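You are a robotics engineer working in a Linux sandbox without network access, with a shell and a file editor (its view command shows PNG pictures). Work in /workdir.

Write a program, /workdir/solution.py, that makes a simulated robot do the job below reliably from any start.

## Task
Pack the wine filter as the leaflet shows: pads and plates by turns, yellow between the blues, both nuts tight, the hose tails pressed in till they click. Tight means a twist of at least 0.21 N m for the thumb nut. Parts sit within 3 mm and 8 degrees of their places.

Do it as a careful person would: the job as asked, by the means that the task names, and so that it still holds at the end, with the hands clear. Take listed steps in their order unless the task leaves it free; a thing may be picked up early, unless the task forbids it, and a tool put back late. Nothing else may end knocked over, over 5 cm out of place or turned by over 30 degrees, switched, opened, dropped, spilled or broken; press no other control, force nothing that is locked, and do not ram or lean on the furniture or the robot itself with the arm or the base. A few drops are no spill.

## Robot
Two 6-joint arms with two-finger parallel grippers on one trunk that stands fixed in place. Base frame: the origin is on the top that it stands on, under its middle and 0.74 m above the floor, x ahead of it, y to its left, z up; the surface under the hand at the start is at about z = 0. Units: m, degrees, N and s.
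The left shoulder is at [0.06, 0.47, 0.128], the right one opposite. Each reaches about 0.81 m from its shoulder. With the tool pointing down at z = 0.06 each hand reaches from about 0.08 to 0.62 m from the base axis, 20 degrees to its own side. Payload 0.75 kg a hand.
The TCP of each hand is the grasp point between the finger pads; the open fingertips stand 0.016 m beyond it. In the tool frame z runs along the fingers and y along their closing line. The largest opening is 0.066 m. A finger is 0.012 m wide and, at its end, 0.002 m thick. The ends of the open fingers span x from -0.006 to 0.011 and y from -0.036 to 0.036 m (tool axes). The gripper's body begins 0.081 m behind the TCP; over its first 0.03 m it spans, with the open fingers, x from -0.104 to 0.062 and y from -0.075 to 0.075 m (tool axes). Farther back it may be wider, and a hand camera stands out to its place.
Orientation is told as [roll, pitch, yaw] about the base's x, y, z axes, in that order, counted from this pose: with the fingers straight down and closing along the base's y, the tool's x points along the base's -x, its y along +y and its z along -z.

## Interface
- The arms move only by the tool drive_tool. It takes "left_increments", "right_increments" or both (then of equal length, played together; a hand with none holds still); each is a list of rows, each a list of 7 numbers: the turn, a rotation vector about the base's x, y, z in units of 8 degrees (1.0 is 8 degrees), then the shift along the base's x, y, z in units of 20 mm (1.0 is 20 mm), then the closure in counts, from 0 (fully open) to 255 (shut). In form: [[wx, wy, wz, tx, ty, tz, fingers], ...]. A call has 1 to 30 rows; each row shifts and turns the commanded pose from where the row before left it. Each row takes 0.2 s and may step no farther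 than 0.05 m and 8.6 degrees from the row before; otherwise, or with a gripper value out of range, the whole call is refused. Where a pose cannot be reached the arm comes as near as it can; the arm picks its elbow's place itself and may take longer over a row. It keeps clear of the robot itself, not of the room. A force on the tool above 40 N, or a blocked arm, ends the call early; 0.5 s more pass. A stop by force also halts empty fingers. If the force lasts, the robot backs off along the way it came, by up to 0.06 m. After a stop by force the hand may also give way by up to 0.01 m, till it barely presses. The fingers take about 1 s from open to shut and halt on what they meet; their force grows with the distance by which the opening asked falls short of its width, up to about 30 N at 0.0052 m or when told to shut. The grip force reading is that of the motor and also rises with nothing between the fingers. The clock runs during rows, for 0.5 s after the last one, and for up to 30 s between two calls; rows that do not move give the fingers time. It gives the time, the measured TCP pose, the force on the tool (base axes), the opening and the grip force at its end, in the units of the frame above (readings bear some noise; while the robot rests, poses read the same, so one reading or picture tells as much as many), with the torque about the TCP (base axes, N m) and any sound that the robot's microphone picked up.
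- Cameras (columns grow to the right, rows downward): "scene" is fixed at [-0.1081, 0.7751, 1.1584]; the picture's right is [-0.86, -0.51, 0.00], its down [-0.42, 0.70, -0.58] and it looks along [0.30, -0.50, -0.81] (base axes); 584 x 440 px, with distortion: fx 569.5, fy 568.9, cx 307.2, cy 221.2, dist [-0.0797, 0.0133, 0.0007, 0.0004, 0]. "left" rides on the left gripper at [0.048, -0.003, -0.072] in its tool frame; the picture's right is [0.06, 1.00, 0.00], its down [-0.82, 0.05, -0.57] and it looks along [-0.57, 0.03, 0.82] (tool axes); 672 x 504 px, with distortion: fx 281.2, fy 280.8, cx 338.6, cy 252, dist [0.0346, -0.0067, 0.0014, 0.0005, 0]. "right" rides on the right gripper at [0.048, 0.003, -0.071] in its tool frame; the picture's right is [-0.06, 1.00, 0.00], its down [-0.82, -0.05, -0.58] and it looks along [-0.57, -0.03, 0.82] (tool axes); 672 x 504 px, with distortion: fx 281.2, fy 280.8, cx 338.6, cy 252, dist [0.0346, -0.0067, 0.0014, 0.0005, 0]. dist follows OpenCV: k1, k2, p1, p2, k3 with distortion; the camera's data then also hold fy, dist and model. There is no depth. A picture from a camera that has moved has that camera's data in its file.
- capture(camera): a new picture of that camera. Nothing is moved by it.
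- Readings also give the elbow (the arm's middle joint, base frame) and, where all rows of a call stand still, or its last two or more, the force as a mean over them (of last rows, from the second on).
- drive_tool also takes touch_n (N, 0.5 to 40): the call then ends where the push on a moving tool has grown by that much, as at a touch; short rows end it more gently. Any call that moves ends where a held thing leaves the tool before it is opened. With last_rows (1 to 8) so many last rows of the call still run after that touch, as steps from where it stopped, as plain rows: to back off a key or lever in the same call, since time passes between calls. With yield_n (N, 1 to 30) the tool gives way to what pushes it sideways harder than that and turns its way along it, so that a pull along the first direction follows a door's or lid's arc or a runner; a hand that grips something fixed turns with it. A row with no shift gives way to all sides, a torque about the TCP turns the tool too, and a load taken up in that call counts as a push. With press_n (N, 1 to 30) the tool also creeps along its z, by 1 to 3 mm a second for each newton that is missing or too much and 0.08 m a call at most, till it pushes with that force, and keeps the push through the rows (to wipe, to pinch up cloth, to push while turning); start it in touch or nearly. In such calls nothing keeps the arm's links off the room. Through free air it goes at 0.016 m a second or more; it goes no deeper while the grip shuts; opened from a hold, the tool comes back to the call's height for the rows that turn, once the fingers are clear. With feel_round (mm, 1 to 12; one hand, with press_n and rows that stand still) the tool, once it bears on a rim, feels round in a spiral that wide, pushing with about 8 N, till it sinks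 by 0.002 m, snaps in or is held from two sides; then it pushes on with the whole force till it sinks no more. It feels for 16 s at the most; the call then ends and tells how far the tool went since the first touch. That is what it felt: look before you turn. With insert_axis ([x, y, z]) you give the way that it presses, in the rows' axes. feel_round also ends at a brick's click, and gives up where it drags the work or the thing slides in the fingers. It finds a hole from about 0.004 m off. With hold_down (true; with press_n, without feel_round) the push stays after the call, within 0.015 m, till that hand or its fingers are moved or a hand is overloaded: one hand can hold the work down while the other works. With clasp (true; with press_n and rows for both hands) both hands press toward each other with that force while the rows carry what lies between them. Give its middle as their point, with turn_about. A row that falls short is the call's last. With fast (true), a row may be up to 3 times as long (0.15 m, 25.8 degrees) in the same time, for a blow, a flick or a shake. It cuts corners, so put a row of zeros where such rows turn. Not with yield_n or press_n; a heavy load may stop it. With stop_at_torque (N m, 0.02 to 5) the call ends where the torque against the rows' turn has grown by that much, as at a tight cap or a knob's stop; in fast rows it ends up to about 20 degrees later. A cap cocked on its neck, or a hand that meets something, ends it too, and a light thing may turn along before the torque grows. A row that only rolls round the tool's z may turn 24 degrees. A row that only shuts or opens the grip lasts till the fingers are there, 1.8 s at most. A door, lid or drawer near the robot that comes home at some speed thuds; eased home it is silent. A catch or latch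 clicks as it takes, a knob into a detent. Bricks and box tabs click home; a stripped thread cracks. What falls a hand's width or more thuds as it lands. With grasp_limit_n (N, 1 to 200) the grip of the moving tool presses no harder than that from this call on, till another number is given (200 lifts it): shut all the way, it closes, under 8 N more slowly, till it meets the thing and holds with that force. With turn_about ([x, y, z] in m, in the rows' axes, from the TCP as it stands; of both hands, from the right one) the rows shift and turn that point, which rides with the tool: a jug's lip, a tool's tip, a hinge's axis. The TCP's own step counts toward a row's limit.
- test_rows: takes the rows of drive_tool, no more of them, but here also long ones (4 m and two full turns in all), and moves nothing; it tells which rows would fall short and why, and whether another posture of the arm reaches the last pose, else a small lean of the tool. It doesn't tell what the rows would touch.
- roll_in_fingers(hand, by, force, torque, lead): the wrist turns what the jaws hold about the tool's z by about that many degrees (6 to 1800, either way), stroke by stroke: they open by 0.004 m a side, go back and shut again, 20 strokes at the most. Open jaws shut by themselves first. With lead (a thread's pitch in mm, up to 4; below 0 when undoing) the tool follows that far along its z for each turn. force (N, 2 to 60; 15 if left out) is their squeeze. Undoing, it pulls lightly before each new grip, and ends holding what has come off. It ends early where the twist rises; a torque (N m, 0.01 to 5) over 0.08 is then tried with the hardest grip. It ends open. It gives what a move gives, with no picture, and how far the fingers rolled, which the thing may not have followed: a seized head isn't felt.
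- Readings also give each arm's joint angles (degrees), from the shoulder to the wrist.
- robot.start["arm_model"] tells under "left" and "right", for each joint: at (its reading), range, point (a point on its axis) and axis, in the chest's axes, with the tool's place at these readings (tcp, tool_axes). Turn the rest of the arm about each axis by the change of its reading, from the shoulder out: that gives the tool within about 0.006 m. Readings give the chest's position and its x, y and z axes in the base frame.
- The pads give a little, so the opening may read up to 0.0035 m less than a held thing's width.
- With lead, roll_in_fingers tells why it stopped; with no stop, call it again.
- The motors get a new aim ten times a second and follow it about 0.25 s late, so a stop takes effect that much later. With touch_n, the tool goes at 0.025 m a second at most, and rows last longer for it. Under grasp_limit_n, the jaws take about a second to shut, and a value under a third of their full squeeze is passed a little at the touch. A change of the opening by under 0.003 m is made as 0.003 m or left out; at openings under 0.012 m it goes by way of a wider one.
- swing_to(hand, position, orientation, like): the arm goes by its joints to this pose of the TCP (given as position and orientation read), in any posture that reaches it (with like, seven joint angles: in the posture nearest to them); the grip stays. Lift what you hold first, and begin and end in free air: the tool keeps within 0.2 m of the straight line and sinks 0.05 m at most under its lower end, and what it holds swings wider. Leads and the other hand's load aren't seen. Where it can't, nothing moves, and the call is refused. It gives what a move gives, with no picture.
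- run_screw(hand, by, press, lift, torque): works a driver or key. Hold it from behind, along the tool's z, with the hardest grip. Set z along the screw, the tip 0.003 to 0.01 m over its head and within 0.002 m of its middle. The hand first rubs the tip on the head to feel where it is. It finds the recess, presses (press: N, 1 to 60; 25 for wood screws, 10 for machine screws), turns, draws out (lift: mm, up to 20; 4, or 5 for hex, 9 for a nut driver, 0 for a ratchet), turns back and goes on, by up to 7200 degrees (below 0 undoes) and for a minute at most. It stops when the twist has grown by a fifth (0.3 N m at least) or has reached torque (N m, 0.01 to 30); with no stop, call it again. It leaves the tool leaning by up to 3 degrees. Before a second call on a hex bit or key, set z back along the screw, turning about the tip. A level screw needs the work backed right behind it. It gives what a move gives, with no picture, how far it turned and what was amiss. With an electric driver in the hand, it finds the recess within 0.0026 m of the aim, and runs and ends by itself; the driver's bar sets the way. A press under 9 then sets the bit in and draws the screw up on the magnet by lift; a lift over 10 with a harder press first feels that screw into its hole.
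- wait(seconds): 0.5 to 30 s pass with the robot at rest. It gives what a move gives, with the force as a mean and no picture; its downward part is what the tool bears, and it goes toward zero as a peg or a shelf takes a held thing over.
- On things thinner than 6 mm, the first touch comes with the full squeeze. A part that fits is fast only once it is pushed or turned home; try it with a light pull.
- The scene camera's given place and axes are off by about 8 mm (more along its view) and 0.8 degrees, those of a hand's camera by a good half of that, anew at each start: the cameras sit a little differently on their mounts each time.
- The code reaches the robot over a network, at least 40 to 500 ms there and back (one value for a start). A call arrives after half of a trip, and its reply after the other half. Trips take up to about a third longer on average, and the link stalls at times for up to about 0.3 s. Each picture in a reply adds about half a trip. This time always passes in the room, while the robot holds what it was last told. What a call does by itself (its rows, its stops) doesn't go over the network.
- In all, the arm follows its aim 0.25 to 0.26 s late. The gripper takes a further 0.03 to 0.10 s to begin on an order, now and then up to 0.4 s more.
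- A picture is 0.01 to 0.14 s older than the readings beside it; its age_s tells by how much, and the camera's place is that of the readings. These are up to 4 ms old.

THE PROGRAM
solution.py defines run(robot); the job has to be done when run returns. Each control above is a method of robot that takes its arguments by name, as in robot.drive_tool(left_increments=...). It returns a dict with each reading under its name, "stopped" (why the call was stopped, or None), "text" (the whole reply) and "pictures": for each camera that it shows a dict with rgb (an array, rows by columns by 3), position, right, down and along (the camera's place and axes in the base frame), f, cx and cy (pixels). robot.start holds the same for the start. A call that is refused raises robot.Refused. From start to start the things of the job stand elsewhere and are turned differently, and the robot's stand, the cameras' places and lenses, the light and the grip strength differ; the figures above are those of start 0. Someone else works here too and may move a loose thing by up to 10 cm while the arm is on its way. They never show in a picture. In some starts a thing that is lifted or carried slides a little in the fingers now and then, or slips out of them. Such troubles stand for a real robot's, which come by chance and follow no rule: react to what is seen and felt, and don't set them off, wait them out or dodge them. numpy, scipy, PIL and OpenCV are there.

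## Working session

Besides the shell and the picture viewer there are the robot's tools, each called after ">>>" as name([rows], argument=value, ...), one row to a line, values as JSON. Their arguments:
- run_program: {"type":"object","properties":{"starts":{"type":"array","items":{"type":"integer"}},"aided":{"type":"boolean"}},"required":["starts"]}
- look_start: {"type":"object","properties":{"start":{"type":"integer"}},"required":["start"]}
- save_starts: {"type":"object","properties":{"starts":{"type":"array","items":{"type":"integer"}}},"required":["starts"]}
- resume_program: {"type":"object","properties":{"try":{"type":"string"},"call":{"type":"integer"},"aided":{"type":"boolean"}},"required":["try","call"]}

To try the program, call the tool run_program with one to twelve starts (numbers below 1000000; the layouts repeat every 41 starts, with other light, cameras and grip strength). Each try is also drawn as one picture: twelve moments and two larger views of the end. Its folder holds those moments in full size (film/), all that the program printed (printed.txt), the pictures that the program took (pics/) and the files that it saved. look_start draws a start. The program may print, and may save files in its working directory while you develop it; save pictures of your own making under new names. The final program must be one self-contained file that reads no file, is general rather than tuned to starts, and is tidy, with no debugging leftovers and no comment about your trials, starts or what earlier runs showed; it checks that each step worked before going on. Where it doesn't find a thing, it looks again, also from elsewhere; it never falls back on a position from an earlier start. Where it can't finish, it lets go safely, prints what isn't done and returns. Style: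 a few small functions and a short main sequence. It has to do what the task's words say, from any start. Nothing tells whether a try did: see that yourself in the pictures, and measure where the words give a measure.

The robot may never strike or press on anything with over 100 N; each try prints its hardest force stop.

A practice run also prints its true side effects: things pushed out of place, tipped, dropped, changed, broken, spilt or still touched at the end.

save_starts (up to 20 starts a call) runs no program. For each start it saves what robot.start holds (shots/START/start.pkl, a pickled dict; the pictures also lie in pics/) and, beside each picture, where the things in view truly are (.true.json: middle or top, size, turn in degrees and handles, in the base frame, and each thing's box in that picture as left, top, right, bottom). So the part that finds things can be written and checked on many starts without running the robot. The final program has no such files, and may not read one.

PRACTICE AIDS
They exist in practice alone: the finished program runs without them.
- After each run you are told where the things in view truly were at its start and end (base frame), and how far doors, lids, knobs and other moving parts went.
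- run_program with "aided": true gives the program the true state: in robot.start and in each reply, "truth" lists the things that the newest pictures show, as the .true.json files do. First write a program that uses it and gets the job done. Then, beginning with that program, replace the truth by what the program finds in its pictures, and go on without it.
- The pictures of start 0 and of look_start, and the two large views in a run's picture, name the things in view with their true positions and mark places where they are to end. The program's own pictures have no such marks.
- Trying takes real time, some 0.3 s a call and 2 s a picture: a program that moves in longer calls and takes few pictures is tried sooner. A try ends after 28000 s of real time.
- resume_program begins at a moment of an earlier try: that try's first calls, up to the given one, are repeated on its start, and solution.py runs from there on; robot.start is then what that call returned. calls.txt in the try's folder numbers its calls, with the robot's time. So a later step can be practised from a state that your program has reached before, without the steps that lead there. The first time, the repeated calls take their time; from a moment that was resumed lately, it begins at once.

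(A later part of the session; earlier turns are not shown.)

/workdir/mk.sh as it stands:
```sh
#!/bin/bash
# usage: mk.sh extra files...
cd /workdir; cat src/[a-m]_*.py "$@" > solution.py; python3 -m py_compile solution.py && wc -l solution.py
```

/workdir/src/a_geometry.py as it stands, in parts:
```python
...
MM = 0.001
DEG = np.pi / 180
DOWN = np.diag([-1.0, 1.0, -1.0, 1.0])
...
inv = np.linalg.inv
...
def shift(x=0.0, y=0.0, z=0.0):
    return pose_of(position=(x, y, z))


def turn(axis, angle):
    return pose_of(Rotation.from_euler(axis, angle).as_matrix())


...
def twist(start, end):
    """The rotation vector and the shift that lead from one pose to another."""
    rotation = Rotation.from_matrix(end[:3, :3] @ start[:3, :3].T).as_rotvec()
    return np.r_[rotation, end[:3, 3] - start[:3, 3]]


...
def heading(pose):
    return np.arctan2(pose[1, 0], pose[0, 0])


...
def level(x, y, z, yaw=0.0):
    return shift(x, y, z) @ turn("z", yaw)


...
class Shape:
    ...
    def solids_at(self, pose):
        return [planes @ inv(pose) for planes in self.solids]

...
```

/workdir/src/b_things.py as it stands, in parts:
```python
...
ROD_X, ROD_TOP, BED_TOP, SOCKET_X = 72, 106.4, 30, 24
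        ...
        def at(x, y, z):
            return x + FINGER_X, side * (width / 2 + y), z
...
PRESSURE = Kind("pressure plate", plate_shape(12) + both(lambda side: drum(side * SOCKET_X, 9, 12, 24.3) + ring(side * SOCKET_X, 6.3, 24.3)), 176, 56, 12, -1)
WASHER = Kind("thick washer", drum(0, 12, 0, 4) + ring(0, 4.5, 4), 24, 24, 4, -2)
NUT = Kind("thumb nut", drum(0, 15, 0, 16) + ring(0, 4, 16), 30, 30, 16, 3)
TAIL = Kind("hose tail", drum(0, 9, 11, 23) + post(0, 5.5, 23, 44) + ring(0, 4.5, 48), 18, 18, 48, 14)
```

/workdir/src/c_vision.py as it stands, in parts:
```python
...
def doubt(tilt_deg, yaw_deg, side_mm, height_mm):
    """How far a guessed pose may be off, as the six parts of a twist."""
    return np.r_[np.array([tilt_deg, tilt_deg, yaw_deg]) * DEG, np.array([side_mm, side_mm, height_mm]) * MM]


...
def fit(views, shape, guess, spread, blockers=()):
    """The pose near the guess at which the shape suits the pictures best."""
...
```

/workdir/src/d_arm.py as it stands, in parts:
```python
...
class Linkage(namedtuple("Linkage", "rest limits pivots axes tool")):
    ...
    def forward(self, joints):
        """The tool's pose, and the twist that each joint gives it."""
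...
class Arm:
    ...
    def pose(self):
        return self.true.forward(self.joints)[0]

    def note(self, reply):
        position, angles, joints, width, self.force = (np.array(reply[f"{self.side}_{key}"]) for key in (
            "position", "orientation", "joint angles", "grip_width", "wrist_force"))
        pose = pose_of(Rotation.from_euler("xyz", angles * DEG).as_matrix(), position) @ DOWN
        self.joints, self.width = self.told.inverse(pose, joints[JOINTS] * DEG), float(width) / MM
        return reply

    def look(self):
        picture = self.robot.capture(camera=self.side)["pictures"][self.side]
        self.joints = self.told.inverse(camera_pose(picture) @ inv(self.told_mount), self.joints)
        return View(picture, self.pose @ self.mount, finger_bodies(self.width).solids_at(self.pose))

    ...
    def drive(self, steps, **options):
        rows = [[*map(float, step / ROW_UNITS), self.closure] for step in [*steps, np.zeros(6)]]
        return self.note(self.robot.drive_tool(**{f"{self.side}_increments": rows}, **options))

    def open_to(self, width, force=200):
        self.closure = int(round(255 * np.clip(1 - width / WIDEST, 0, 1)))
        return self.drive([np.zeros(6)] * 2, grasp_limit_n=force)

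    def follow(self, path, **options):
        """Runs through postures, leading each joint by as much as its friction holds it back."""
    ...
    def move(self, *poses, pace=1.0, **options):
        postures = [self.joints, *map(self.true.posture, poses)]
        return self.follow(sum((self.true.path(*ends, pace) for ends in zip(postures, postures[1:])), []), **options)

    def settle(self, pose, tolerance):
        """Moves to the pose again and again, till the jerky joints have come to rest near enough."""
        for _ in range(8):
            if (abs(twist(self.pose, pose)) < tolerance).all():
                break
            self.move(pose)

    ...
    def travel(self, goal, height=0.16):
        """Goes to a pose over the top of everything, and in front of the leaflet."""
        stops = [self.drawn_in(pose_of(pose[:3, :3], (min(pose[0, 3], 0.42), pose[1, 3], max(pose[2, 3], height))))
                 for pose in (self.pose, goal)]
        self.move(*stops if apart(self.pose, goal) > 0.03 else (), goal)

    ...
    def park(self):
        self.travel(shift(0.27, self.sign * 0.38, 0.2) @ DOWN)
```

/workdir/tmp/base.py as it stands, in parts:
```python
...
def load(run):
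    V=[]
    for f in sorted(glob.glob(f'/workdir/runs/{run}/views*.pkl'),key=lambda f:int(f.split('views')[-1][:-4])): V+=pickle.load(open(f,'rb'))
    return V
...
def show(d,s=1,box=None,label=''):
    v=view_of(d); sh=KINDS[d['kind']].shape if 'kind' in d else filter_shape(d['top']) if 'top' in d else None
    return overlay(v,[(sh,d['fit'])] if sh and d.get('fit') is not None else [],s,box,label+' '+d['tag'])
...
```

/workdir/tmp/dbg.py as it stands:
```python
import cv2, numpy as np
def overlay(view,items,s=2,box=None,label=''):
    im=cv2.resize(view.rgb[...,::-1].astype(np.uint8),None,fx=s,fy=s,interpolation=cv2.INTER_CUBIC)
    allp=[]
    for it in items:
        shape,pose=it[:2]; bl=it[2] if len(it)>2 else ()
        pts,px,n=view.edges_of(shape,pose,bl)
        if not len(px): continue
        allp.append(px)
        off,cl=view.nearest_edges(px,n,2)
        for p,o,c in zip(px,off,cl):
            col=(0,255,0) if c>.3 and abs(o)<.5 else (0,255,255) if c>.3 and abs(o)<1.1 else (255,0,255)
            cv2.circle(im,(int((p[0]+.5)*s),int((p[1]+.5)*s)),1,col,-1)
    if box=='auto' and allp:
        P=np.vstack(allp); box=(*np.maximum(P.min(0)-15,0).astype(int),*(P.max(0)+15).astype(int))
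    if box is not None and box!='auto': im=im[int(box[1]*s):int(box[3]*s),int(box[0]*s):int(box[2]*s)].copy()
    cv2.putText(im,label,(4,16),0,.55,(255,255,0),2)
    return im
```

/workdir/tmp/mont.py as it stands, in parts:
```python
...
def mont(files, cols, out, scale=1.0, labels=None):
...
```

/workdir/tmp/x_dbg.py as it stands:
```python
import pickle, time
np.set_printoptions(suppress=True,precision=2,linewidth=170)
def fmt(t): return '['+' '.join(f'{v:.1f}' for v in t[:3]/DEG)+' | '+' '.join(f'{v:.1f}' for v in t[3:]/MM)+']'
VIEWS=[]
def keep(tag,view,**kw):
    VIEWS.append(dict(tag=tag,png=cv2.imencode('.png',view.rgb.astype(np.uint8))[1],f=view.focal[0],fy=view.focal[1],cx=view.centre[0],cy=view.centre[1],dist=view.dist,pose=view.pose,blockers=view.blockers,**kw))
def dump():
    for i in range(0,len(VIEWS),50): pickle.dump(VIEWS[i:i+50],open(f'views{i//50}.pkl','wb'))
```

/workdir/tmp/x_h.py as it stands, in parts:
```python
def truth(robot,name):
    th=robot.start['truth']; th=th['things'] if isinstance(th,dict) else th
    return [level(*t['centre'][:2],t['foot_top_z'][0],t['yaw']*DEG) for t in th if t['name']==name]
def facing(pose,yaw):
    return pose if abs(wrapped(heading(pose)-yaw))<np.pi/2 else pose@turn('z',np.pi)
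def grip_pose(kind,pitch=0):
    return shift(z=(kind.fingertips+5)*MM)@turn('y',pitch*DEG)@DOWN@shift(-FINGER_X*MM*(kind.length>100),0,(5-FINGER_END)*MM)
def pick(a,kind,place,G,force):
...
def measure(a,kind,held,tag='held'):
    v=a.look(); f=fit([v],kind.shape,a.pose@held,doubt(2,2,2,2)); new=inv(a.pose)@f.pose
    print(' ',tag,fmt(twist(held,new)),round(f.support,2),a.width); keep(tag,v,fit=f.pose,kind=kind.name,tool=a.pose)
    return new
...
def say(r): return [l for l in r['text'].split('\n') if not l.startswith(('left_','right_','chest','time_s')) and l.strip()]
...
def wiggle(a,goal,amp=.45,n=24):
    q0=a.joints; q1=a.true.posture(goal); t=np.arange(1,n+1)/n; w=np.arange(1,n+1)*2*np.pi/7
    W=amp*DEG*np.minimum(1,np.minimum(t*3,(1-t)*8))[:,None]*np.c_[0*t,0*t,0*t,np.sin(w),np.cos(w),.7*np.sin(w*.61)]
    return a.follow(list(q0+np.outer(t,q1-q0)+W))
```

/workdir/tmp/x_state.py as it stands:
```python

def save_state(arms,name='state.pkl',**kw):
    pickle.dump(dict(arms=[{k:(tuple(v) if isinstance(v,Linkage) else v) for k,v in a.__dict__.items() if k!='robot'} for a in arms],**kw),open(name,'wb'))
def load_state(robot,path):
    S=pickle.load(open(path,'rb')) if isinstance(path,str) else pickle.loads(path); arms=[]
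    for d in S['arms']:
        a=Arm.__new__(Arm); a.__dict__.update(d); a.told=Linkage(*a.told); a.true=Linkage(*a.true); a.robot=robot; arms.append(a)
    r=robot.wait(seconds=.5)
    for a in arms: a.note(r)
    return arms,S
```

View /workdir/tmp/m0.png

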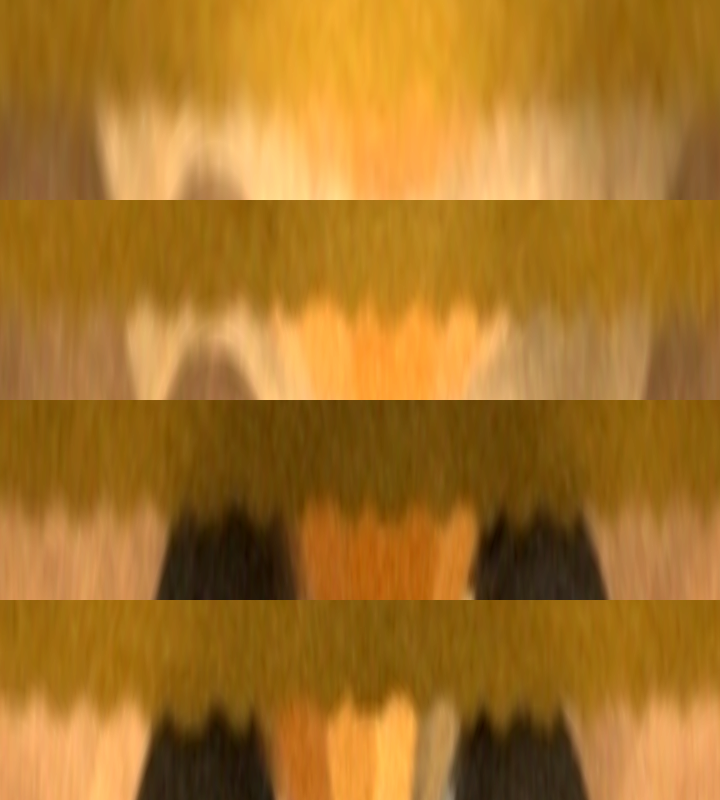

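```bash
cd /workdir && tail -2 runs/013_start0/calls.txt; head -2 runs/013_start0/calls.txt; sed -i 's/drum(0, 12, 0, 4) + ring(0, 4.5, 4)/drum(0, 11.95, 0, 4) + ring(0, 4.7, 4)/; s/drum(0, 15, 0, 16) + ring(0, 4, 16)/drum(0, 14.75, 4, 16) + ring(0, 4.25, 16)/' src/b_things.py
cat > tmp/x_e8.py <<'E'

def run(robot):
  try:
    (L,R),S=load_state(robot,'/workdir/runs/013_start0/state.pkl'); F=S['F']; robot.start['truth']=S['truth']; arms=L,R
    a=L; kind=NUT; goal=S['goal']; G=grip_pose(kind)
    def meas(tag):
        v=a.look(); f=fit([v],kind.shape,a.pose@inv(G),doubt(.3,1,3,3)); keep(tag,v,fit=f.pose,kind=kind.name,tool=a.pose)
        print(' ',tag,'nut',fmt(twist(goal,f.pose)),'in hand',(inv(a.pose)@f.pose)[:3,3]/MM,round(f.support,2),a.width,a.force); return inv(a.pose)@f.pose
    held=meas('first'); at=lambda z:shift(z=z*MM)@goal@inv(held)
    a.move(at(114),pace=.2); a.settle(at(109.5),doubt(1,3,.4,1.5)); meas('over')
    r=wiggle(a,at(98)); print(say(r)); meas('dipped')
    r=a.note(robot.roll_in_fingers(hand='left',by=180,lead=1.25)); print(r['text']); meas('rolled')
    r=a.note(robot.roll_in_fingers(hand='left',by=360,lead=1.25)); print(say(r)); meas('rolled')
    save_state(arms,F=F,truth=S['truth'],held=held,goal=goal)
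  finally: dump()
E
./mk.sh tmp/x_dbg.py tmp/x_h.py tmp/x_state.py tmp/x_e8.py
```

```text
326 518.1 s drive_tool
327 518.2 s capture
1 3.4 s drive_tool
2 7.2 s drive_tool
607 solution.py
```

>>> resume_program(try="013_start0", call=327, aided=true)

```text
start 0: the program ran to its end; ended at 599 s after 14 calls; force stops 0; side effects: none; picture: runs/014_start0/film.png
truly, at the start (base frame, m): filter pad middle [0.311, 0.392, 0.018], turned -110.0 degrees; blue filter plate middle [0.196, -0.267, 0.02], turned -83.0 degrees; filter pad middle [0.393, 0.363, 0.018], turned -110.0 degrees; yellow filter plate middle [0.369, -0.247, 0.02], turned -83.0 degrees; filter pad middle [0.474, 0.333, 0.018], turned -110.0 degrees; blue filter plate middle [0.282, -0.257, 0.02], turned -83.0 degrees; filter pad middle [0.556, 0.304, 0.018], turned -110.0 degrees; pressure plate middle [0.455, -0.236, 0.028], turned -83.0 degrees; thick washer middle [0.204, 0.088, 0.018], turned -75.0 degrees; thick washer middle [0.243, -0.059, 0.018], turned -75.0 degrees; thumb nut middle [0.189, 0.144, 0.016], turned -75.0 degrees; hose tail middle [0.217, 0.038, 0.033], turned -75.0 degrees; thumb nut middle [0.275, -0.123, 0.016], turned 164.0 degrees; hose tail middle [0.229, -0.009, 0.033], turned -75.0 degrees; fittings block middle [0.223, 0.015, 0.01], turned -75.0 degrees; plate rest middle [0.325, -0.252, 0.008], turned -83.0 degrees
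truly, at the end (base frame, m): filter pad middle [0.326, 0.038, 0.032], turned -89.0 degrees; blue filter plate middle [0.324, 0.038, 0.038], turned -89.0 degrees; filter pad middle [0.325, 0.039, 0.044], turned -89.0 degrees; yellow filter plate middle [0.325, 0.038, 0.05], turned -89.0 degrees; filter pad middle [0.325, 0.038, 0.056], turned -89.0 degrees; blue filter plate middle [0.326, 0.04, 0.062], turned -89.0 degrees; filter pad middle [0.325, 0.038, 0.068], turned -89.0 degrees; pressure plate middle [0.325, 0.038, 0.082], turned -89.0 degrees; thick washer middle [0.324, 0.111, 0.084], turned -89.0 degrees; thick washer middle [0.326, -0.034, 0.084], turned -89.0 degrees; thumb nut middle [0.323, 0.111, 0.1], turned 89.0 degrees; hose tail middle [0.217, 0.038, 0.033], turned -75.0 degrees; thumb nut middle [0.275, -0.123, 0.016], turned 164.0 degrees; hose tail middle [0.229, -0.009, 0.033], turned -75.0 degrees; fittings block middle [0.223, 0.015, 0.01], turned -75.0 degrees; plate rest middle [0.325, -0.252, 0.008], turned -83.0 degrees
  first nut [-1.0 2.7 0.1 | -2.6 0.4 112.5] in hand [ 0.64 -0.18 16.31] 0.7 29.0 [-1.7  3.3  0.3]
  over nut [0.0 0.0 -0.0 | -0.1 -0.0 107.8] in hand [ 0.63 -0.27 16.25] 0.73 29.0 [ 2.8 -3.6 -2.5]
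["left joints allow a turn about the tool's z of: [230.0, -120.0]"]
  dipped nut [-0.1 0.1 -0.0 | -0.2 -0.4 98.0] in hand [ 0.74 -0.28 16.16] 0.74 29.0 [ 1.9 -2.5  2.5]
time_s: 538.6
left_position: [0.3214, 0.1144, 0.1094]
left_orientation: [0.0, -1.9, -178.0]
left_wrist_force: [3.8, -5.3, 2.2]
left_mean force: [3.22, -4.75, 1.35]
left_moment: [0.21, 0.11, 0.02]
left_grip_width: 0.0451
left_grip_force: 0.0
left_joint angles: [53.0, 19.6, 0.0, 86.3, 1.6, 75.2, -125.5]
left_elbow: [0.1539, 0.3451, 0.3909]
right_position: [0.2707, -0.381, 0.2091]
right_orientation: [0.8, 2.0, -0.2]
right_wrist_force: [5.6, 2.6, 1.6]
right_mean force: [5.06, 2.35, 2.02]
right_moment: [0.03, -0.19, -0.01]
right_grip_width: 0.0359
right_grip_force: 0.0
right_joint angles: [21.6, -23.5, 0.0, 117.1, 1.5, 88.1, 21.7]
right_elbow: [-0.0009, -0.494, 0.4271]
chest position: [0.0, 0.0, 0.1282]
chest axes: [[1.0, 0.0, 0.0], [0.0, 1.0, 0.0], [0.0, 0.0, 1.0]]
fingers rolled: 180.0
strokes: 2
  rolled nut [0.7 -0.6 179.8 | -1.1 1.1 93.6] in hand [ 0.75  0.64 15.62] 0.73 45.1 [ 3.8 -5.3  2.2]
['fingers rolled: 360.0', 'strokes: 4']
  rolled nut [1.7 -0.9 179.5 | -1.0 0.6 92.3] in hand [-0.69  0.31 16.89] 0.71 66.0 [-5.2  6.6 -1.2]
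```

```bash
cd /workdir; tail -2 runs/014_start0/calls.txt
cat > tmp/x_e8.py <<'E'

def run(robot):
  try:
    (L,R),S=load_state(robot,'/workdir/runs/014_start0/state.pkl'); F=S['F']; robot.start['truth']=S['truth']; arms=L,R
    a=L; kind=NUT; goal=S['goal']; G=grip_pose(kind)
    def meas(tag):
        v=a.look(); f=fit([v],kind.shape,a.pose@inv(G),doubt(.3,1,3,3)); keep(tag,v,fit=f.pose,kind=kind.name,tool=a.pose)
        print(' ',tag,'nut',fmt(twist(goal,f.pose)),'in hand',(inv(a.pose)@f.pose)[:3,3]/MM,round(f.support,2),a.width,a.force,a.joints/DEG); return inv(a.pose)@f.pose
    meas('first')
    for k in range(3):
        t=time.time()
        r=a.note(robot.roll_in_fingers(hand='left',by=1080,lead=1.25,torque=.3)); print(say(r),r['time_s'],r['left_moment'],[k for k in r if not k.startswith(('left','right','chest'))]); meas('rolled')
        if r['fingers rolled']<1070: break
    save_state(arms,F=F,truth=S['truth'],goal=goal)
  finally: dump()
E
./mk.sh tmp/x_dbg.py tmp/x_h.py tmp/x_state.py tmp/x_e8.py
```

```text
340 598.9 s roll_in_fingers
341 599.0 s capture
607 solution.py
```

>>> resume_program(try="014_start0", call=341, aided=true)

```text
start 0: the program ran to its end; ended at 679 s after 4 calls; force stops 0; side effects: none; picture: runs/015_start0/film.png
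truly, at the start (base frame, m): filter pad middle [0.311, 0.392, 0.018], turned -110.0 degrees; blue filter plate middle [0.196, -0.267, 0.02], turned -83.0 degrees; filter pad middle [0.393, 0.363, 0.018], turned -110.0 degrees; yellow filter plate middle [0.369, -0.247, 0.02], turned -83.0 degrees; filter pad middle [0.474, 0.333, 0.018], turned -110.0 degrees; blue filter plate middle [0.282, -0.257, 0.02], turned -83.0 degrees; filter pad middle [0.556, 0.304, 0.018], turned -110.0 degrees; pressure plate middle [0.455, -0.236, 0.028], turned -83.0 degrees; thick washer middle [0.204, 0.088, 0.018], turned -75.0 degrees; thick washer middle [0.243, -0.059, 0.018], turned -75.0 degrees; thumb nut middle [0.189, 0.144, 0.016], turned -75.0 degrees; hose tail middle [0.217, 0.038, 0.033], turned -75.0 degrees; thumb nut middle [0.275, -0.123, 0.016], turned 164.0 degrees; hose tail middle [0.229, -0.009, 0.033], turned -75.0 degrees; fittings block middle [0.223, 0.015, 0.01], turned -75.0 degrees; plate rest middle [0.325, -0.252, 0.008], turned -83.0 degrees
truly, at the end (base frame, m): filter pad middle [0.326, 0.038, 0.032], turned -89.0 degrees; blue filter plate middle [0.324, 0.038, 0.038], turned -89.0 degrees; filter pad middle [0.325, 0.039, 0.044], turned -89.0 degrees; yellow filter plate middle [0.325, 0.038, 0.05], turned -89.0 degrees; filter pad middle [0.325, 0.038, 0.056], turned -89.0 degrees; blue filter plate middle [0.326, 0.04, 0.062], turned -89.0 degrees; filter pad middle [0.325, 0.038, 0.068], turned -89.0 degrees; pressure plate middle [0.325, 0.038, 0.082], turned -89.0 degrees; thick washer middle [0.324, 0.111, 0.084], turned -89.0 degrees; thick washer middle [0.326, -0.034, 0.084], turned -89.0 degrees; thumb nut middle [0.323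, 0.111, 0.099], turned 130.0 degrees; hose tail middle [0.217, 0.038, 0.033], turned -75.0 degrees; thumb nut middle [0.275, -0.123, 0.016], turned 164.0 degrees; hose tail middle [0.229, -0.009, 0.033], turned -75.0 degrees; fittings block middle [0.223, 0.015, 0.01], turned -75.0 degrees; plate rest middle [0.325, -0.252, 0.008], turned -83.0 degrees
  first nut [1.7 -0.9 179.5 | -0.9 0.8 92.3] in hand [-0.73  0.31 16.97] 0.7 66.0 [-5.1  8.1 -1.8] [  52.65   20.37   85.12    1.96   76.31 -126.2 ]
['fingers rolled: 321.0', 'strokes: 6'] 679.3 [0.21, 0.05, 0.0] ['stopped', 'text', 'time_s', 'fingers rolled', 'strokes', 'truth', 'pictures']
  rolled nut [1.1 -2.2 161.6 | -0.6 1.0 91.5] in hand [ 0.13 -0.51 28.23] 0.75 66.0 [ 1.5 -0.9  0. ] [  53.33   20.32   83.16    0.82   78.86 -143.12]
```

```bash
cd /workdir; tail -4 runs/015_start0/calls.txt; ls runs/015_start0/film
```

```text
342 600.0 s wait
343 600.1 s capture
344 679.3 s roll_in_fingers
345 679.4 s capture
00_518s.png
01_518s.png
02_599s.png
03_599s.png
04_599s.png
05_599s.png
06_679s.png
07_679s.png
08_679s.png
09_679s.png
10_679s.png
11_679s.png
```

View /workdir/runs/015_start0/film.png

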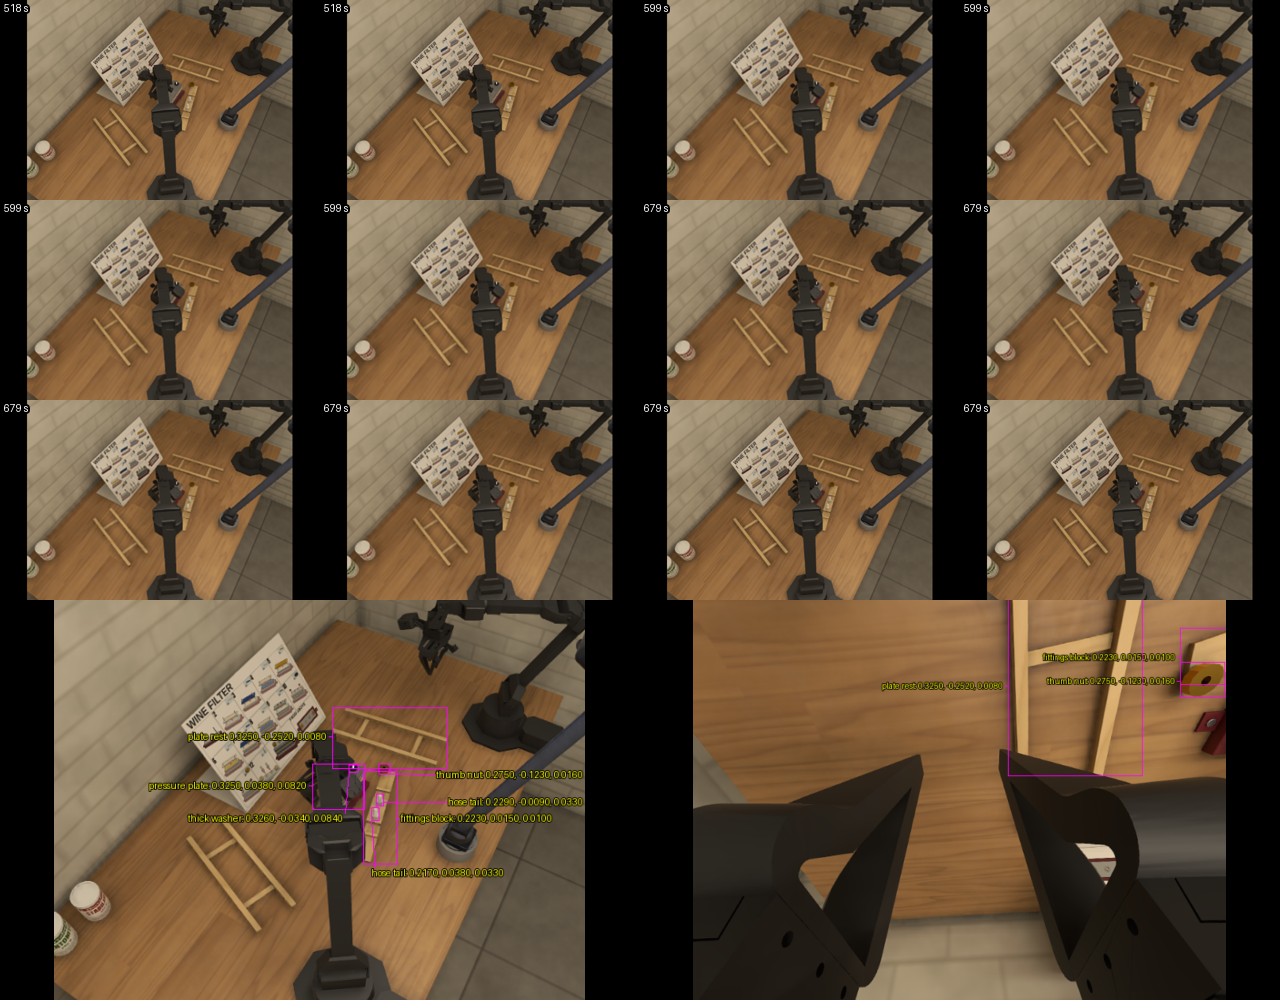

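```bash
cd /workdir && cat > tmp/x_e8.py <<'E'

def run(robot):
  try:
    (L,R),S=load_state(robot,'/workdir/runs/014_start0/state.pkl'); F=S['F']; robot.start['truth']=S['truth']; arms=L,R
    a=L; kind=NUT; goal=S['goal']; G=grip_pose(kind); z=92.3
    def meas(tag):
        v=a.look(); f=fit([v],kind.shape,shift(z=z*MM)@goal,doubt(.3,1,1.5,1.5)); keep(tag,v,fit=f.pose,kind=kind.name,tool=a.pose)
        print(' ',tag,'nut',fmt(twist(goal,f.pose)),'in hand',(inv(a.pose)@f.pose)[:3,3]/MM,round(f.support,2),a.width,a.force); return f.pose[2,3]/MM
    def roll(by,step,**o):
        n=int(np.ceil(abs(by)/step)); q=a.joints
        r=a.follow([q+np.r_[0,0,0,0,0,by*DEG*k/n] for k in range(1,n+1)],**o); print('  roll',by,round((a.joints-q)[5]/DEG,1),r['left_moment'],a.force,a.width,r['stopped'],r['time_s'],[l for l in say(r) if 'allow' not in l]); return r
    a.open_to(40)
    for k in range(10):
        roll(-110-a.joints[5]/DEG+50,8)
        a.settle(level(*goal[:2,3],z*MM,heading(a.pose@DOWN))@G,doubt(1,3,.6,1)); z=meas('before')
        a.open_to(0,12)
        r=roll(-220 if 0 else 0.1,8) if 0 else None
        q=a.joints; sgn=np.sign(a.true.forward(q)[1][2,5]); print('sign',sgn) if k==0 else 0
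        if sgn>0:
            a.open_to(40); roll(220,8); a.open_to(0,12)
        r=roll(-sgn*220,8,stop_at_torque=.08)
        if r['stopped']: break
        a.open_to(40)
    meas('snug')
    save_state(arms,F=F,truth=S['truth'],goal=goal)
    a.open_to(0,200)
    for k in range(25): roll(-sgn*6,2)
    meas('end')
  finally: dump()
E
python3 - <<'E'
import pickle
S=pickle.load(open('/workdir/shots/0/start.pkl','rb'))
for h in('left','right'): print(S['arm_model'][h]['axis'][-1], S['arm_model'][h]['axis'][0])
E
```

```text
[0.0103, -0.0111, 0.9999] [0.0, 0.0, -1.0]
[-0.0122, -0.0143, -0.9998] [0.0, 0.0, 1.0]
```

```bash
cd /workdir && cat > tmp/x_e8.py <<'E'

def run(robot):
  try:
    (L,R),S=load_state(robot,'/workdir/runs/014_start0/state.pkl'); F=S['F']; robot.start['truth']=S['truth']; arms=L,R
    a=L; kind=NUT; goal=S['goal']; G=grip_pose(kind); z=92.3
    def meas(tag):
        v=a.look(); f=fit([v],kind.shape,shift(z=z*MM)@goal,doubt(.3,1,1.5,1.5)); keep(tag,v,fit=f.pose,kind=kind.name,tool=a.pose)
        print(' ',tag,'nut',fmt(twist(goal,f.pose)),'in hand',(inv(a.pose)@f.pose)[:3,3]/MM,round(f.support,2),a.width,a.force); return f.pose[2,3]/MM
    def roll(by,step,**o):
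        n=int(np.ceil(abs(by)/step)); q=a.joints; by*=-a.sign
        r=a.follow([q+np.r_[0,0,0,0,0,by*DEG*k/n] for k in range(1,n+1)],**o); print('  roll',round(by),round((a.joints-q)[5]/DEG,1),r['left_moment'],a.force,round(a.width,1),r['stopped'],r['time_s'],[l for l in say(r) if 'allow' not in l]); return r
    a.open_to(40)
    for k in range(12):
        roll(a.sign*a.joints[5]/DEG-110,8)
        a.settle(level(*goal[:2,3],z*MM,heading(a.pose@DOWN))@G,doubt(1,3,.6,1)); z=meas('before')
        a.open_to(0,12)
        r=roll(220,8,stop_at_torque=.08)
        if r['stopped']: break
        a.open_to(40)
    meas('snug')
    save_state(arms,F=F,truth=S['truth'],goal=goal)
    a.open_to(0,200)
    for k in range(25):
        if abs(roll(6,2)['left_moment'][2])>.45: break
    meas('end')
  finally: dump()
E
./mk.sh tmp/x_dbg.py tmp/x_h.py tmp/x_state.py tmp/x_e8.py
```

```text
618 solution.py
```

>>> resume_program(try="014_start0", call=341, aided=true)

```text
start 0: the program crashed; ended at 608 s after 4 calls; force stops 0; side effects: none; picture: runs/016_start0/film.png
truly, at the start (base frame, m): filter pad middle [0.311, 0.392, 0.018], turned -110.0 degrees; blue filter plate middle [0.196, -0.267, 0.02], turned -83.0 degrees; filter pad middle [0.393, 0.363, 0.018], turned -110.0 degrees; yellow filter plate middle [0.369, -0.247, 0.02], turned -83.0 degrees; filter pad middle [0.474, 0.333, 0.018], turned -110.0 degrees; blue filter plate middle [0.282, -0.257, 0.02], turned -83.0 degrees; filter pad middle [0.556, 0.304, 0.018], turned -110.0 degrees; pressure plate middle [0.455, -0.236, 0.028], turned -83.0 degrees; thick washer middle [0.204, 0.088, 0.018], turned -75.0 degrees; thick washer middle [0.243, -0.059, 0.018], turned -75.0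 degrees; thumb nut middle [0.189, 0.144, 0.016], turned -75.0 degrees; hose tail middle [0.217, 0.038, 0.033], turned -75.0 degrees; thumb nut middle [0.275, -0.123, 0.016], turned 164.0 degrees; hose tail middle [0.229, -0.009, 0.033], turned -75.0 degrees; fittings block middle [0.223, 0.015, 0.01], turned -75.0 degrees; plate rest middle [0.325, -0.252, 0.008], turned -83.0 degrees
truly, at the end (base frame, m): filter pad middle [0.326, 0.038, 0.032], turned -89.0 degrees; blue filter plate middle [0.324, 0.038, 0.038], turned -89.0 degrees; filter pad middle [0.325, 0.039, 0.044], turned -89.0 degrees; yellow filter plate middle [0.325, 0.038, 0.05], turned -89.0 degrees; filter pad middle [0.325, 0.038, 0.056], turned -89.0 degrees; blue filter plate middle [0.326, 0.04, 0.062], turned -89.0 degrees; filter pad middle [0.325, 0.038, 0.068], turned -89.0 degrees; pressure plate middle [0.325, 0.038, 0.082], turned -89.0 degrees; thick washer middle [0.324, 0.111, 0.084], turned -89.0 degrees; thick washer middle [0.326, -0.034, 0.084], turned -89.0 degrees; thumb nut middle [0.323, 0.111, 0.1], turned 89.0 degrees; hose tail middle [0.217, 0.038, 0.033], turned -75.0 degrees; thumb nut middle [0.275, -0.123, 0.016], turned 164.0 degrees; hose tail middle [0.229, -0.009, 0.033], turned -75.0 degrees; fittings block middle [0.223, 0.015, 0.01], turned -75.0 degrees; plate rest middle [0.325, -0.252, 0.008], turned -83.0 degrees
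Traceback (most recent call last):
  File "solution.py", line 606, in run
    roll(a.sign*a.joints[5]/DEG-110,8)
    ~~~~^^^^^^^^^^^^^^^^^^^^^^^^^^^^^^
  File "solution.py", line 603, in roll
    r=a.follow([q+np.r_[0,0,0,0,0,by*DEG*k/n] for k in range(1,n+1)],**o); print('  roll',round(by),round((a.joints-q)[5]/DEG,1),r['left_moment'],a.force,round(a.width,1),r['stopped'],r['time_s'],[l for l in say(r) if 'allow' not in l]); return r
  File "solution.py", line 497, in follow
    reply = self.drive(map(twist, aims, aims[1:]), **options)
  File "solution.py", line 482, in drive
    return self.note(self.robot.drive_tool(**{f"{self.side}_increments": rows}, **options))
                     ~~~~~~~~~~~~~~~~~~~~~^^^^^^^^^^^^^^^^^^^^^^^^^^^^^^^^^^^^^^^^^^^^^^^^
Refused: row 1 steps farther than a row can; nothing moved
```

```bash
cd /workdir && sed -i 's/-110,8)/-110,7.5)/; s/roll(220,8,/roll(216,7.5,/' tmp/x_e8.py; ./mk.sh tmp/x_dbg.py tmp/x_h.py tmp/x_state.py tmp/x_e8.py
```

```text
618 solution.py
```

>>> resume_program(try="014_start0", call=341, aided=true)

```text
start 0: the program ran to its end; ended at 831 s after 95 calls; force stops 0; side effects: wf nut0 is still touched; picture: runs/017_start0/film.png
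truly, at the start (base frame, m): filter pad middle [0.311, 0.392, 0.018], turned -110.0 degrees; blue filter plate middle [0.196, -0.267, 0.02], turned -83.0 degrees; filter pad middle [0.393, 0.363, 0.018], turned -110.0 degrees; yellow filter plate middle [0.369, -0.247, 0.02], turned -83.0 degrees; filter pad middle [0.474, 0.333, 0.018], turned -110.0 degrees; blue filter plate middle [0.282, -0.257, 0.02], turned -83.0 degrees; filter pad middle [0.556, 0.304, 0.018], turned -110.0 degrees; pressure plate middle [0.455, -0.236, 0.028], turned -83.0 degrees; thick washer middle [0.204, 0.088, 0.018], turned -75.0 degrees; thick washer middle [0.243, -0.059, 0.018], turned -75.0 degrees; thumb nut middle [0.189, 0.144, 0.016], turned -75.0 degrees; hose tail middle [0.217, 0.038, 0.033], turned -75.0 degrees; thumb nut middle [0.275, -0.123, 0.016], turned 164.0 degrees; hose tail middle [0.229, -0.009, 0.033], turned -75.0 degrees; fittings block middle [0.223, 0.015, 0.01], turned -75.0 degrees; plate rest middle [0.325, -0.252, 0.008], turned -83.0 degrees
truly, at the end (base frame, m): filter pad middle [0.326, 0.038, 0.032], turned -89.0 degrees; blue filter plate middle [0.324, 0.038, 0.038], turned -89.0 degrees; filter pad middle [0.325, 0.039, 0.044], turned -89.0 degrees; yellow filter plate middle [0.325, 0.038, 0.05], turned -89.0 degrees; filter pad middle [0.325, 0.038, 0.056], turned -89.0 degrees; blue filter plate middle [0.325, 0.04, 0.062], turned -89.0 degrees; filter pad middle [0.325, 0.038, 0.068], turned -89.0 degrees; pressure plate middle [0.325, 0.038, 0.082], turned -89.0 degrees; thick washer middle [0.326, -0.034, 0.084], turned -89.0 degrees; thumb nut middle [0.323, 0.111, 0.094], turned 88.0 degrees; hose tail middle [0.217, 0.038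, 0.033], turned -75.0 degrees; thumb nut middle [0.275, -0.123, 0.016], turned 164.0 degrees; hose tail middle [0.229, -0.009, 0.033], turned -75.0 degrees; fittings block middle [0.223, 0.015, 0.01], turned -75.0 degrees; plate rest middle [0.325, -0.252, 0.008], turned -83.0 degrees; pad rest middle [0.433, 0.348, 0.008], turned -110.0 degrees
07, -0.03] [ 3.9 -5.8  0.9] 40.7 None 704.4 []
  before nut [0.0 0.0 -0.0 | -0.1 0.0 89.5] in hand [ 0.03  0.66 18.98] 0.72 40.699999999999996 [ 5.6 -7.4 -1. ]
  roll -216 -215.0 [-0.16, 0.03, 0.08] [ 1.3 -2.5 -3.7] 28.6 None 721.2 []
  roll 216 215.5 [0.04, 0.11, 0.01] [ 2.4 -2.6 -0.3] 39.6 None 730.0 []
  before nut [-0.0 0.0 -0.0 | -0.0 0.6 88.6] in hand [-0.18  0.26 20.72] 0.67 39.6 [-3.8  5.3 -2.4]
  roll -216 -215.6 [-0.11, -0.05, 0.01] [-2.8  4.1  0.9] 28.6 None 743.4 []
  roll 216 215.8 [0.11, 0.12, -0.02] [ 2.4 -2.1  0.6] 39.6 None 751.7 []
  before nut [0.0 0.0 -0.0 | 0.1 0.6 88.0] in hand [-0.5   0.15 19.32] 0.7 39.6 [ 0.5 -1.4 -4.5]
  roll -216 -215.2 [0.17, 0.02, 0.01] [-1.9  3.9 -3.3] 28.6 None 769.2 []
  roll 216 215.0 [-0.08, -0.16, -0.02] [-4.6  6.6 -1.4] 39.6 None 777.6 []
  before nut [-0.0 0.0 -0.0 | 0.2 0.5 87.1] in hand [-0.85 -0.11 20.03] 0.65 39.6 [ 1.  -2.4 -3.1]
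  roll -216 -215.5 [0.12, 0.03, 0.03] [ -2.8   2.5 -10.5] 28.6 None 794.8 []
  roll 217 216.0 [0.08, -0.02, -0.01] [ 1.3 -3.2  0.6] 39.6 None 803.6 []
  before nut [0.0 0.0 -0.0 | -0.2 -0.1 86.8] in hand [-0.3   0.17 18.49] 0.66 39.6 [ 0.7 -0.3 -4.8]
  roll -216 -69.8 [0.19, 0.06, -0.11] [-0.2  1.5 -0.3] 28.6 stopped in row 10 (left hand): the torque grew by the amount asked; the commanded pose is now the measured one 813.4 ['stopped in row 10 (left hand): the torque grew by the amount asked; the commanded pose is now the measured one']
  snug nut [-0.0 -0.0 0.0 | -0.1 -0.1 86.3] in hand [-1.69 -0.09 21.4 ] 0.66 28.6 [-0.2  1.5 -0.3]
  roll -6 -4.5 [0.16, -0.18, 0.12] [-0.7  1.   2.8] 28.2 None 816.1 []
  roll -6 -6.2 [0.27, -0.09, 0.16] [-1.2 -0.8  2.3] 28.2 None 817.4 []
  roll -6 -5.3 [0.2, -0.14, 0.15] [-0.2 -0.9  2.7] 28.2 None 818.8 []
  roll -6 -5.7 [0.11, 0.32, 0.23] [ 1.7 -2.2  3.5] 28.2 None 820.1 []
  roll -6 -5.7 [0.45, 0.02, 0.26] [ 3.3 -6.   5.2] 28.2 None 821.5 []
  roll -6 -5.9 [0.13, -0.12, 0.35] [-0.3  0.3  0.7] 28.4 None 822.9 []
  roll -6 -5.2 [0.17, 0.18, 0.4] [ 0.4 -1.7  2.7] 28.4 None 824.2 []
  roll -6 -6.5 [0.23, -0.14, 0.37] [-1.7  0.5  0.5] 28.4 None 825.6 []
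  roll -6 -5.5 [0.25, -0.09, 0.4] [-0.6 -0.3  1. ] 28.4 None 826.9 []
  roll -6 -6.0 [0.32, -0.16, 0.41] [ 2.3 -4.4  3.1] 28.4 None 828.3 []
  roll -6 -6.1 [0.23, -0.16, 0.44] [-0.7 -0.2  0.5] 28.4 None 829.6 []
  roll -6 -5.3 [0.17, 0.17, 0.51] [ 0.8 -1.1  1.8] 28.4 None 831.0 []
  end nut [-0.0 -0.0 0.0 | -0.5 -0.2 85.8] in hand [-1.45  0.13 21.53] 0.72 28.400000000000002 [ 0.8 -1.1  1.8]
```

```bash
cd /workdir; tail -1 runs/017_start0/calls.txt; cat > tmp/x_e9.py <<'E'

def run(robot):
  try:
    (L,R),S=load_state(robot,'/workdir/runs/017_start0/state.pkl'); F=S['F']; robot.start['truth']=S['truth']; arms=L,R
    L.open_to(42); L.move(shift(z=.04)@L.pose); L.park()
    for a,i in((L,0),(R,1)):
        kind=TAIL; print(kind.name,a.side)
        G=grip_pose(kind); goal=facing(facing(F,a.sign*np.pi/2)@shift(SOCKET_X*MM)@turn('z',np.pi/2),0)
        held=pick(a,kind,facing(truth(robot,kind.name)[i]@turn('z',np.pi/2),0),G,200)
        at=lambda z:shift(z=z*MM)@goal@inv(held)
        a.travel(at(120)); v=a.look(); f=fit([v],PRESSURE.shape,shift(z=.07)@F,doubt(.5,1,2,2),kind.shape.solids_at(a.pose@held)); keep('plate',v,fit=f.pose,kind=PRESSURE.name); print('plate',fmt(twist(F,f.pose)),f.support)
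        goal=shift(*(f.pose-F)[:2,3])@goal
        held=measure(a,kind,held,'hover')
        a.move(at(101),pace=.2); a.settle(at(97),doubt(1,3,.5,1.5)); measure(a,kind,held,'over')
        r=wiggle(a,at(86)); h2=measure(a,kind,held,'dipped'); print('  T',fmt(twist(goal,a.pose@h2)),a.force,say(r))
        for n in (5,10,15,20,25,30):
            r=a.drive([np.zeros(6)]*10,press_n=n); h2=measure(a,kind,held,'pressed'); print('  P',n,fmt(twist(goal,a.pose@h2)),a.force,say(r),[k for k in r if not k.startswith(('left','right','chest'))])
            if 'click' in r['text']: break
        r=a.open_to(32); print(say(r),fmt(twist(goal,a.pose@h2)))
        a.move(at(125)); measure(a,kind,inv(a.pose)@shift(z=83*MM)@goal,'check'); a.park()
  finally: dump()
E
./mk.sh tmp/x_dbg.py tmp/x_h.py tmp/x_state.py tmp/x_e9.py
```

```text
436 831.0 s capture
613 solution.py
```

>>> resume_program(try="017_start0", call=436, aided=true)

```text
start 0: the program ran to its end; ended at 946 s after 80 calls; force stops 0; side effects: none; picture: runs/018_start0/film.png
truly, at the start (base frame, m): filter pad middle [0.311, 0.392, 0.018], turned -110.0 degrees; blue filter plate middle [0.196, -0.267, 0.02], turned -83.0 degrees; filter pad middle [0.393, 0.363, 0.018], turned -110.0 degrees; yellow filter plate middle [0.369, -0.247, 0.02], turned -83.0 degrees; filter pad middle [0.474, 0.333, 0.018], turned -110.0 degrees; blue filter plate middle [0.282, -0.257, 0.02], turned -83.0 degrees; filter pad middle [0.556, 0.304, 0.018], turned -110.0 degrees; pressure plate middle [0.455, -0.236, 0.028], turned -83.0 degrees; thick washer middle [0.204, 0.088, 0.018], turned -75.0 degrees; thick washer middle [0.243, -0.059, 0.018], turned -75.0 degrees; thumb nut middle [0.189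, 0.144, 0.016], turned -75.0 degrees; hose tail middle [0.217, 0.038, 0.033], turned -75.0 degrees; thumb nut middle [0.275, -0.123, 0.016], turned 164.0 degrees; hose tail middle [0.229, -0.009, 0.033], turned -75.0 degrees; fittings block middle [0.223, 0.015, 0.01], turned -75.0 degrees; plate rest middle [0.325, -0.252, 0.008], turned -83.0 degrees
truly, at the end (base frame, m): blue filter plate middle [0.324, 0.038, 0.038], turned -89.0 degrees; filter pad middle [0.325, 0.039, 0.044], turned -89.0 degrees; yellow filter plate middle [0.325, 0.038, 0.05], turned -89.0 degrees; filter pad middle [0.325, 0.038, 0.056], turned -89.0 degrees; blue filter plate middle [0.326, 0.04, 0.062], turned -89.0 degrees; filter pad middle [0.325, 0.038, 0.068], turned -89.0 degrees; pressure plate middle [0.325, 0.038, 0.082], turned -89.0 degrees; thick washer middle [0.323, 0.11, 0.084], turned -86.0 degrees; thick washer middle [0.326, -0.034, 0.084], turned -89.0 degrees; thumb nut middle [0.323, 0.111, 0.094], turned 88.0 degrees; hose tail middle [0.325, 0.062, 0.107], turned -108.0 degrees; thumb nut middle [0.275, -0.122, 0.016], turned 164.0 degrees; hose tail middle [0.326, 0.014, 0.107], turned -87.0 degrees; plate rest middle [0.325, -0.252, 0.008], turned -83.0 degrees; pad rest middle [0.433, 0.348, 0.008], turned -110.0 degrees; fittings block middle [0.223, 0.015, 0.01], turned -75.0 degrees
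d', 'text', 'time_s', 'truth', 'pictures']
  pressed [-0.5 1.3 -0.0 | 0.5 0.0 -0.1] 0.62 16.5
  P 30 [-0.7 0.3 -0.0 | 0.3 -0.1 81.5] [-3.5  6.9 33.1] ["left joints allow a turn about the tool's z of: [230.0, -110.0]"] ['stopped', 'text', 'time_s', 'truth', 'pictures']
["left joints allow a turn about the tool's z of: [230.0, -110.0]"] [-0.6 0.4 -0.1 | 0.2 0.2 81.5]
  check [0.0 -0.3 -0.0 | -0.2 0.1 0.5] 0.71 32.300000000000004
hose tail right
 look 80 [-0.1 -0.4 -0.0 | 0.8 2.1 -1.4] 0.75
 look 22 [-0.2 -0.2 0.0 | -0.5 0.2 0.7] 0.7
 at [0.1 -0.0 -0.1 | -0.3 0.5 0.5] [0.6 2.3 3.6]
 width 16.5 30.0
  held [-0.1 1.0 -0.0 | 0.3 -0.0 -1.3] 0.68 16.5
plate [-0.0 -0.6 -0.1 | 0.5 -0.7 70.3] 0.6723080952641002
  hover [0.1 -1.2 0.0 | -0.6 -0.0 0.6] 0.68 16.5
  over [0.7 1.1 -0.0 | 0.1 -0.2 0.6] 0.66 16.5
  dipped [0.6 1.1 -0.0 | 0.1 -0.2 0.6] 0.65 16.5
  T [-0.4 0.8 -0.0 | 0.4 -0.7 87.5] [ 8.1 14.7  3.6] ["right joints allow a turn about the tool's z of: [110.0, -230.0]"]
  pressed [0.2 -0.6 0.0 | -0.1 -0.1 -0.3] 0.65 16.5
  P 5 [0.9 -1.4 0.0 | 0.5 0.1 83.9] [ 6.6 12.8  9.2] ["right joints allow a turn about the tool's z of: [110.0, -230.0]"] ['stopped', 'text', 'time_s', 'truth', 'pictures']
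  pressed [0.1 -0.5 0.0 | -0.2 -0.1 -0.2] 0.62 16.5
  P 10 [1.6 -1.7 0.0 | 0.5 0.5 83.7] [ 1.9  2.7 12.2] ["right joints allow a turn about the tool's z of: [110.0, -230.0]"] ['stopped', 'text', 'time_s', 'truth', 'pictures']
  pressed [1.3 0.6 0.0 | 0.4 -0.4 -0.5] 0.61 16.5
  P 15 [1.1 -1.0 0.0 | -0.0 0.2 82.8] [ 2.1  3.9 18.9] ["right joints allow a turn about the tool's z of: [110.0, -230.0]", 'heard: snap'] ['stopped', 'text', 'time_s', 'heard', 'truth', 'pictures']
  pressed [1.5 0.8 0.0 | 0.6 -0.3 -0.7] 0.61 16.5
  P 20 [1.4 -1.1 0.1 | -0.1 0.4 82.9] [-0.1  1.1 25.3] ["right joints allow a turn about the tool's z of: [110.0, -230.0]"] ['stopped', 'text', 'time_s', 'truth', 'pictures']
  pressed [1.7 1.1 0.0 | 0.6 -0.4 -0.6] 0.62 16.7
  P 25 [1.3 -1.0 -0.0 | -0.1 0.5 82.9] [-0.7 -0.3 29.5] ["right joints allow a turn about the tool's z of: [110.0, -230.0]"] ['stopped', 'text', 'time_s', 'truth', 'pictures']
  pressed [2.3 0.8 0.0 | 0.3 -0.8 -0.5] 0.61 16.7
  P 30 [1.0 -1.4 -0.1 | 0.2 0.4 82.6] [-1.6 -2.7 34.4] ["right joints allow a turn about the tool's z of: [110.0, -230.0]"] ['stopped', 'text', 'time_s', 'truth', 'pictures']
["right joints allow a turn about the tool's z of: [110.0, -230.0]"] [2.5 -2.1 0.3 | 0.5 7.5 83.7]
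  check [0.3 -0.1 0.0 | -0.0 0.5 0.0] 0.65 31.9
```

```bash
cd /workdir; head -24 runs/018_start0/printed.txt | cut -c1-170; cat > tmp/v5.py <<'E'
exec(open('tmp/base.py').read())
V=load('018_start0'); print([(i,d['tag']) for i,d in enumerate(V)])
mont([show(V[i],3,(240,110,440,310)) for i in (0,1,2,4,5,13,14,15,16)],3,'tmp/m0.png',.85)
E
python3 tmp/v5.py
```

```text
hose tail left
 look 80 [-0.4 0.1 0.0 | 0.3 0.4 -0.8] 0.76
 look 22 [0.0 -0.3 0.0 | 0.3 0.2 0.4] 0.67
 at [0.2 0.0 0.0 | 0.1 0.5 -0.1] [ 2.3 -5.1 -4. ]
 width 16.5 29.9
  held [-0.7 1.3 0.0 | 0.0 0.6 0.1] 0.66 16.5
plate [-0.1 -0.5 0.0 | 0.7 -0.9 69.8] 0.7022106144383977
  hover [-0.1 -0.3 0.0 | -0.1 0.1 0.3] 0.66 16.5
  over [0.3 -0.3 -0.0 | -0.0 -0.2 -0.2] 0.68 16.5
  dipped [0.1 -0.0 -0.0 | 0.0 0.0 -0.1] 0.65 16.5
  T [0.0 -0.1 -0.2 | -0.2 -0.1 87.0] [ 2.4 -2.4  2.5] ["left joints allow a turn about the tool's z of: [230.0, -110.0]"]
  pressed [0.3 -0.4 -0.0 | -0.0 -0.1 -0.3] 0.59 16.5
  P 5 [-0.4 -0.7 -0.1 | 0.2 -0.2 83.0] [-0.3  3.2  6.9] ["left joints allow a turn about the tool's z of: [230.0, -110.0]"] ['stopped', 'text', 'time_s', 'truth', 'pictur
  pressed [0.2 0.1 -0.0 | 0.2 -0.1 -0.0] 0.6 16.5
  P 10 [-0.3 -0.2 -0.0 | 0.0 0.2 82.2] [ 2.3 -1.5 15.8] ["left joints allow a turn about the tool's z of: [230.0, -110.0]", 'heard: snap'] ['stopped', 'text', 'time_s', '
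  pressed [0.0 0.5 -0.0 | 0.3 0.0 -0.0] 0.64 16.5
  P 15 [-0.3 0.0 -0.1 | 0.2 0.1 81.9] [ 0.5  0.  17.3] ["left joints allow a turn about the tool's z of: [230.0, -110.0]"] ['stopped', 'text', 'time_s', 'truth', 'picture
  pressed [-0.1 1.3 -0.0 | 0.3 -0.1 0.6] 0.65 16.5
  P 20 [-0.6 0.6 -0.1 | 0.3 -0.1 81.3] [-2.4  4.2 22.1] ["left joints allow a turn about the tool's z of: [230.0, -110.0]"] ['stopped', 'text', 'time_s', 'truth', 'pictur
  pressed [-0.6 1.5 -0.0 | 0.4 0.1 0.4] 0.6 16.5
  P 25 [-0.4 0.7 -0.1 | 0.3 0.1 81.5] [-2.2  6.3 29.1] ["left joints allow a turn about the tool's z of: [230.0, -110.0]"] ['stopped', 'text', 'time_s', 'truth', 'picture
  pressed [-0.5 1.3 -0.0 | 0.5 0.0 -0.1] 0.62 16.5
  P 30 [-0.7 0.3 -0.0 | 0.3 -0.1 81.5] [-3.5  6.9 33.1] ["left joints allow a turn about the tool's z of: [230.0, -110.0]"] ['stopped', 'text', 'time_s', 'truth', 'pictur
["left joints allow a turn about the tool's z of: [230.0, -110.0]"] [-0.6 0.4 -0.1 | 0.2 0.2 81.5]
[(0, 'look80'), (1, 'look22'), (2, 'held'), (3, 'plate'), (4, 'hover'), (5, 'over'), (6, 'dipped'), (7, 'pressed'), (8, 'pressed'), (9, 'pressed'), (10, 'pressed'), (11, 'pressed'), (12, 'pressed'), (13, 'check'), (14, 'look80'), (15, 'look22'), (16, 'held'), (17, 'plate'), (18, 'hover'), (19, 'over'), (20, 'dipped'), (21, 'pressed'), (22, 'pressed'), (23, 'pressed'), (24, 'pressed'), (25, 'pressed'), (26, 'pressed'), (27, 'check')]
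```

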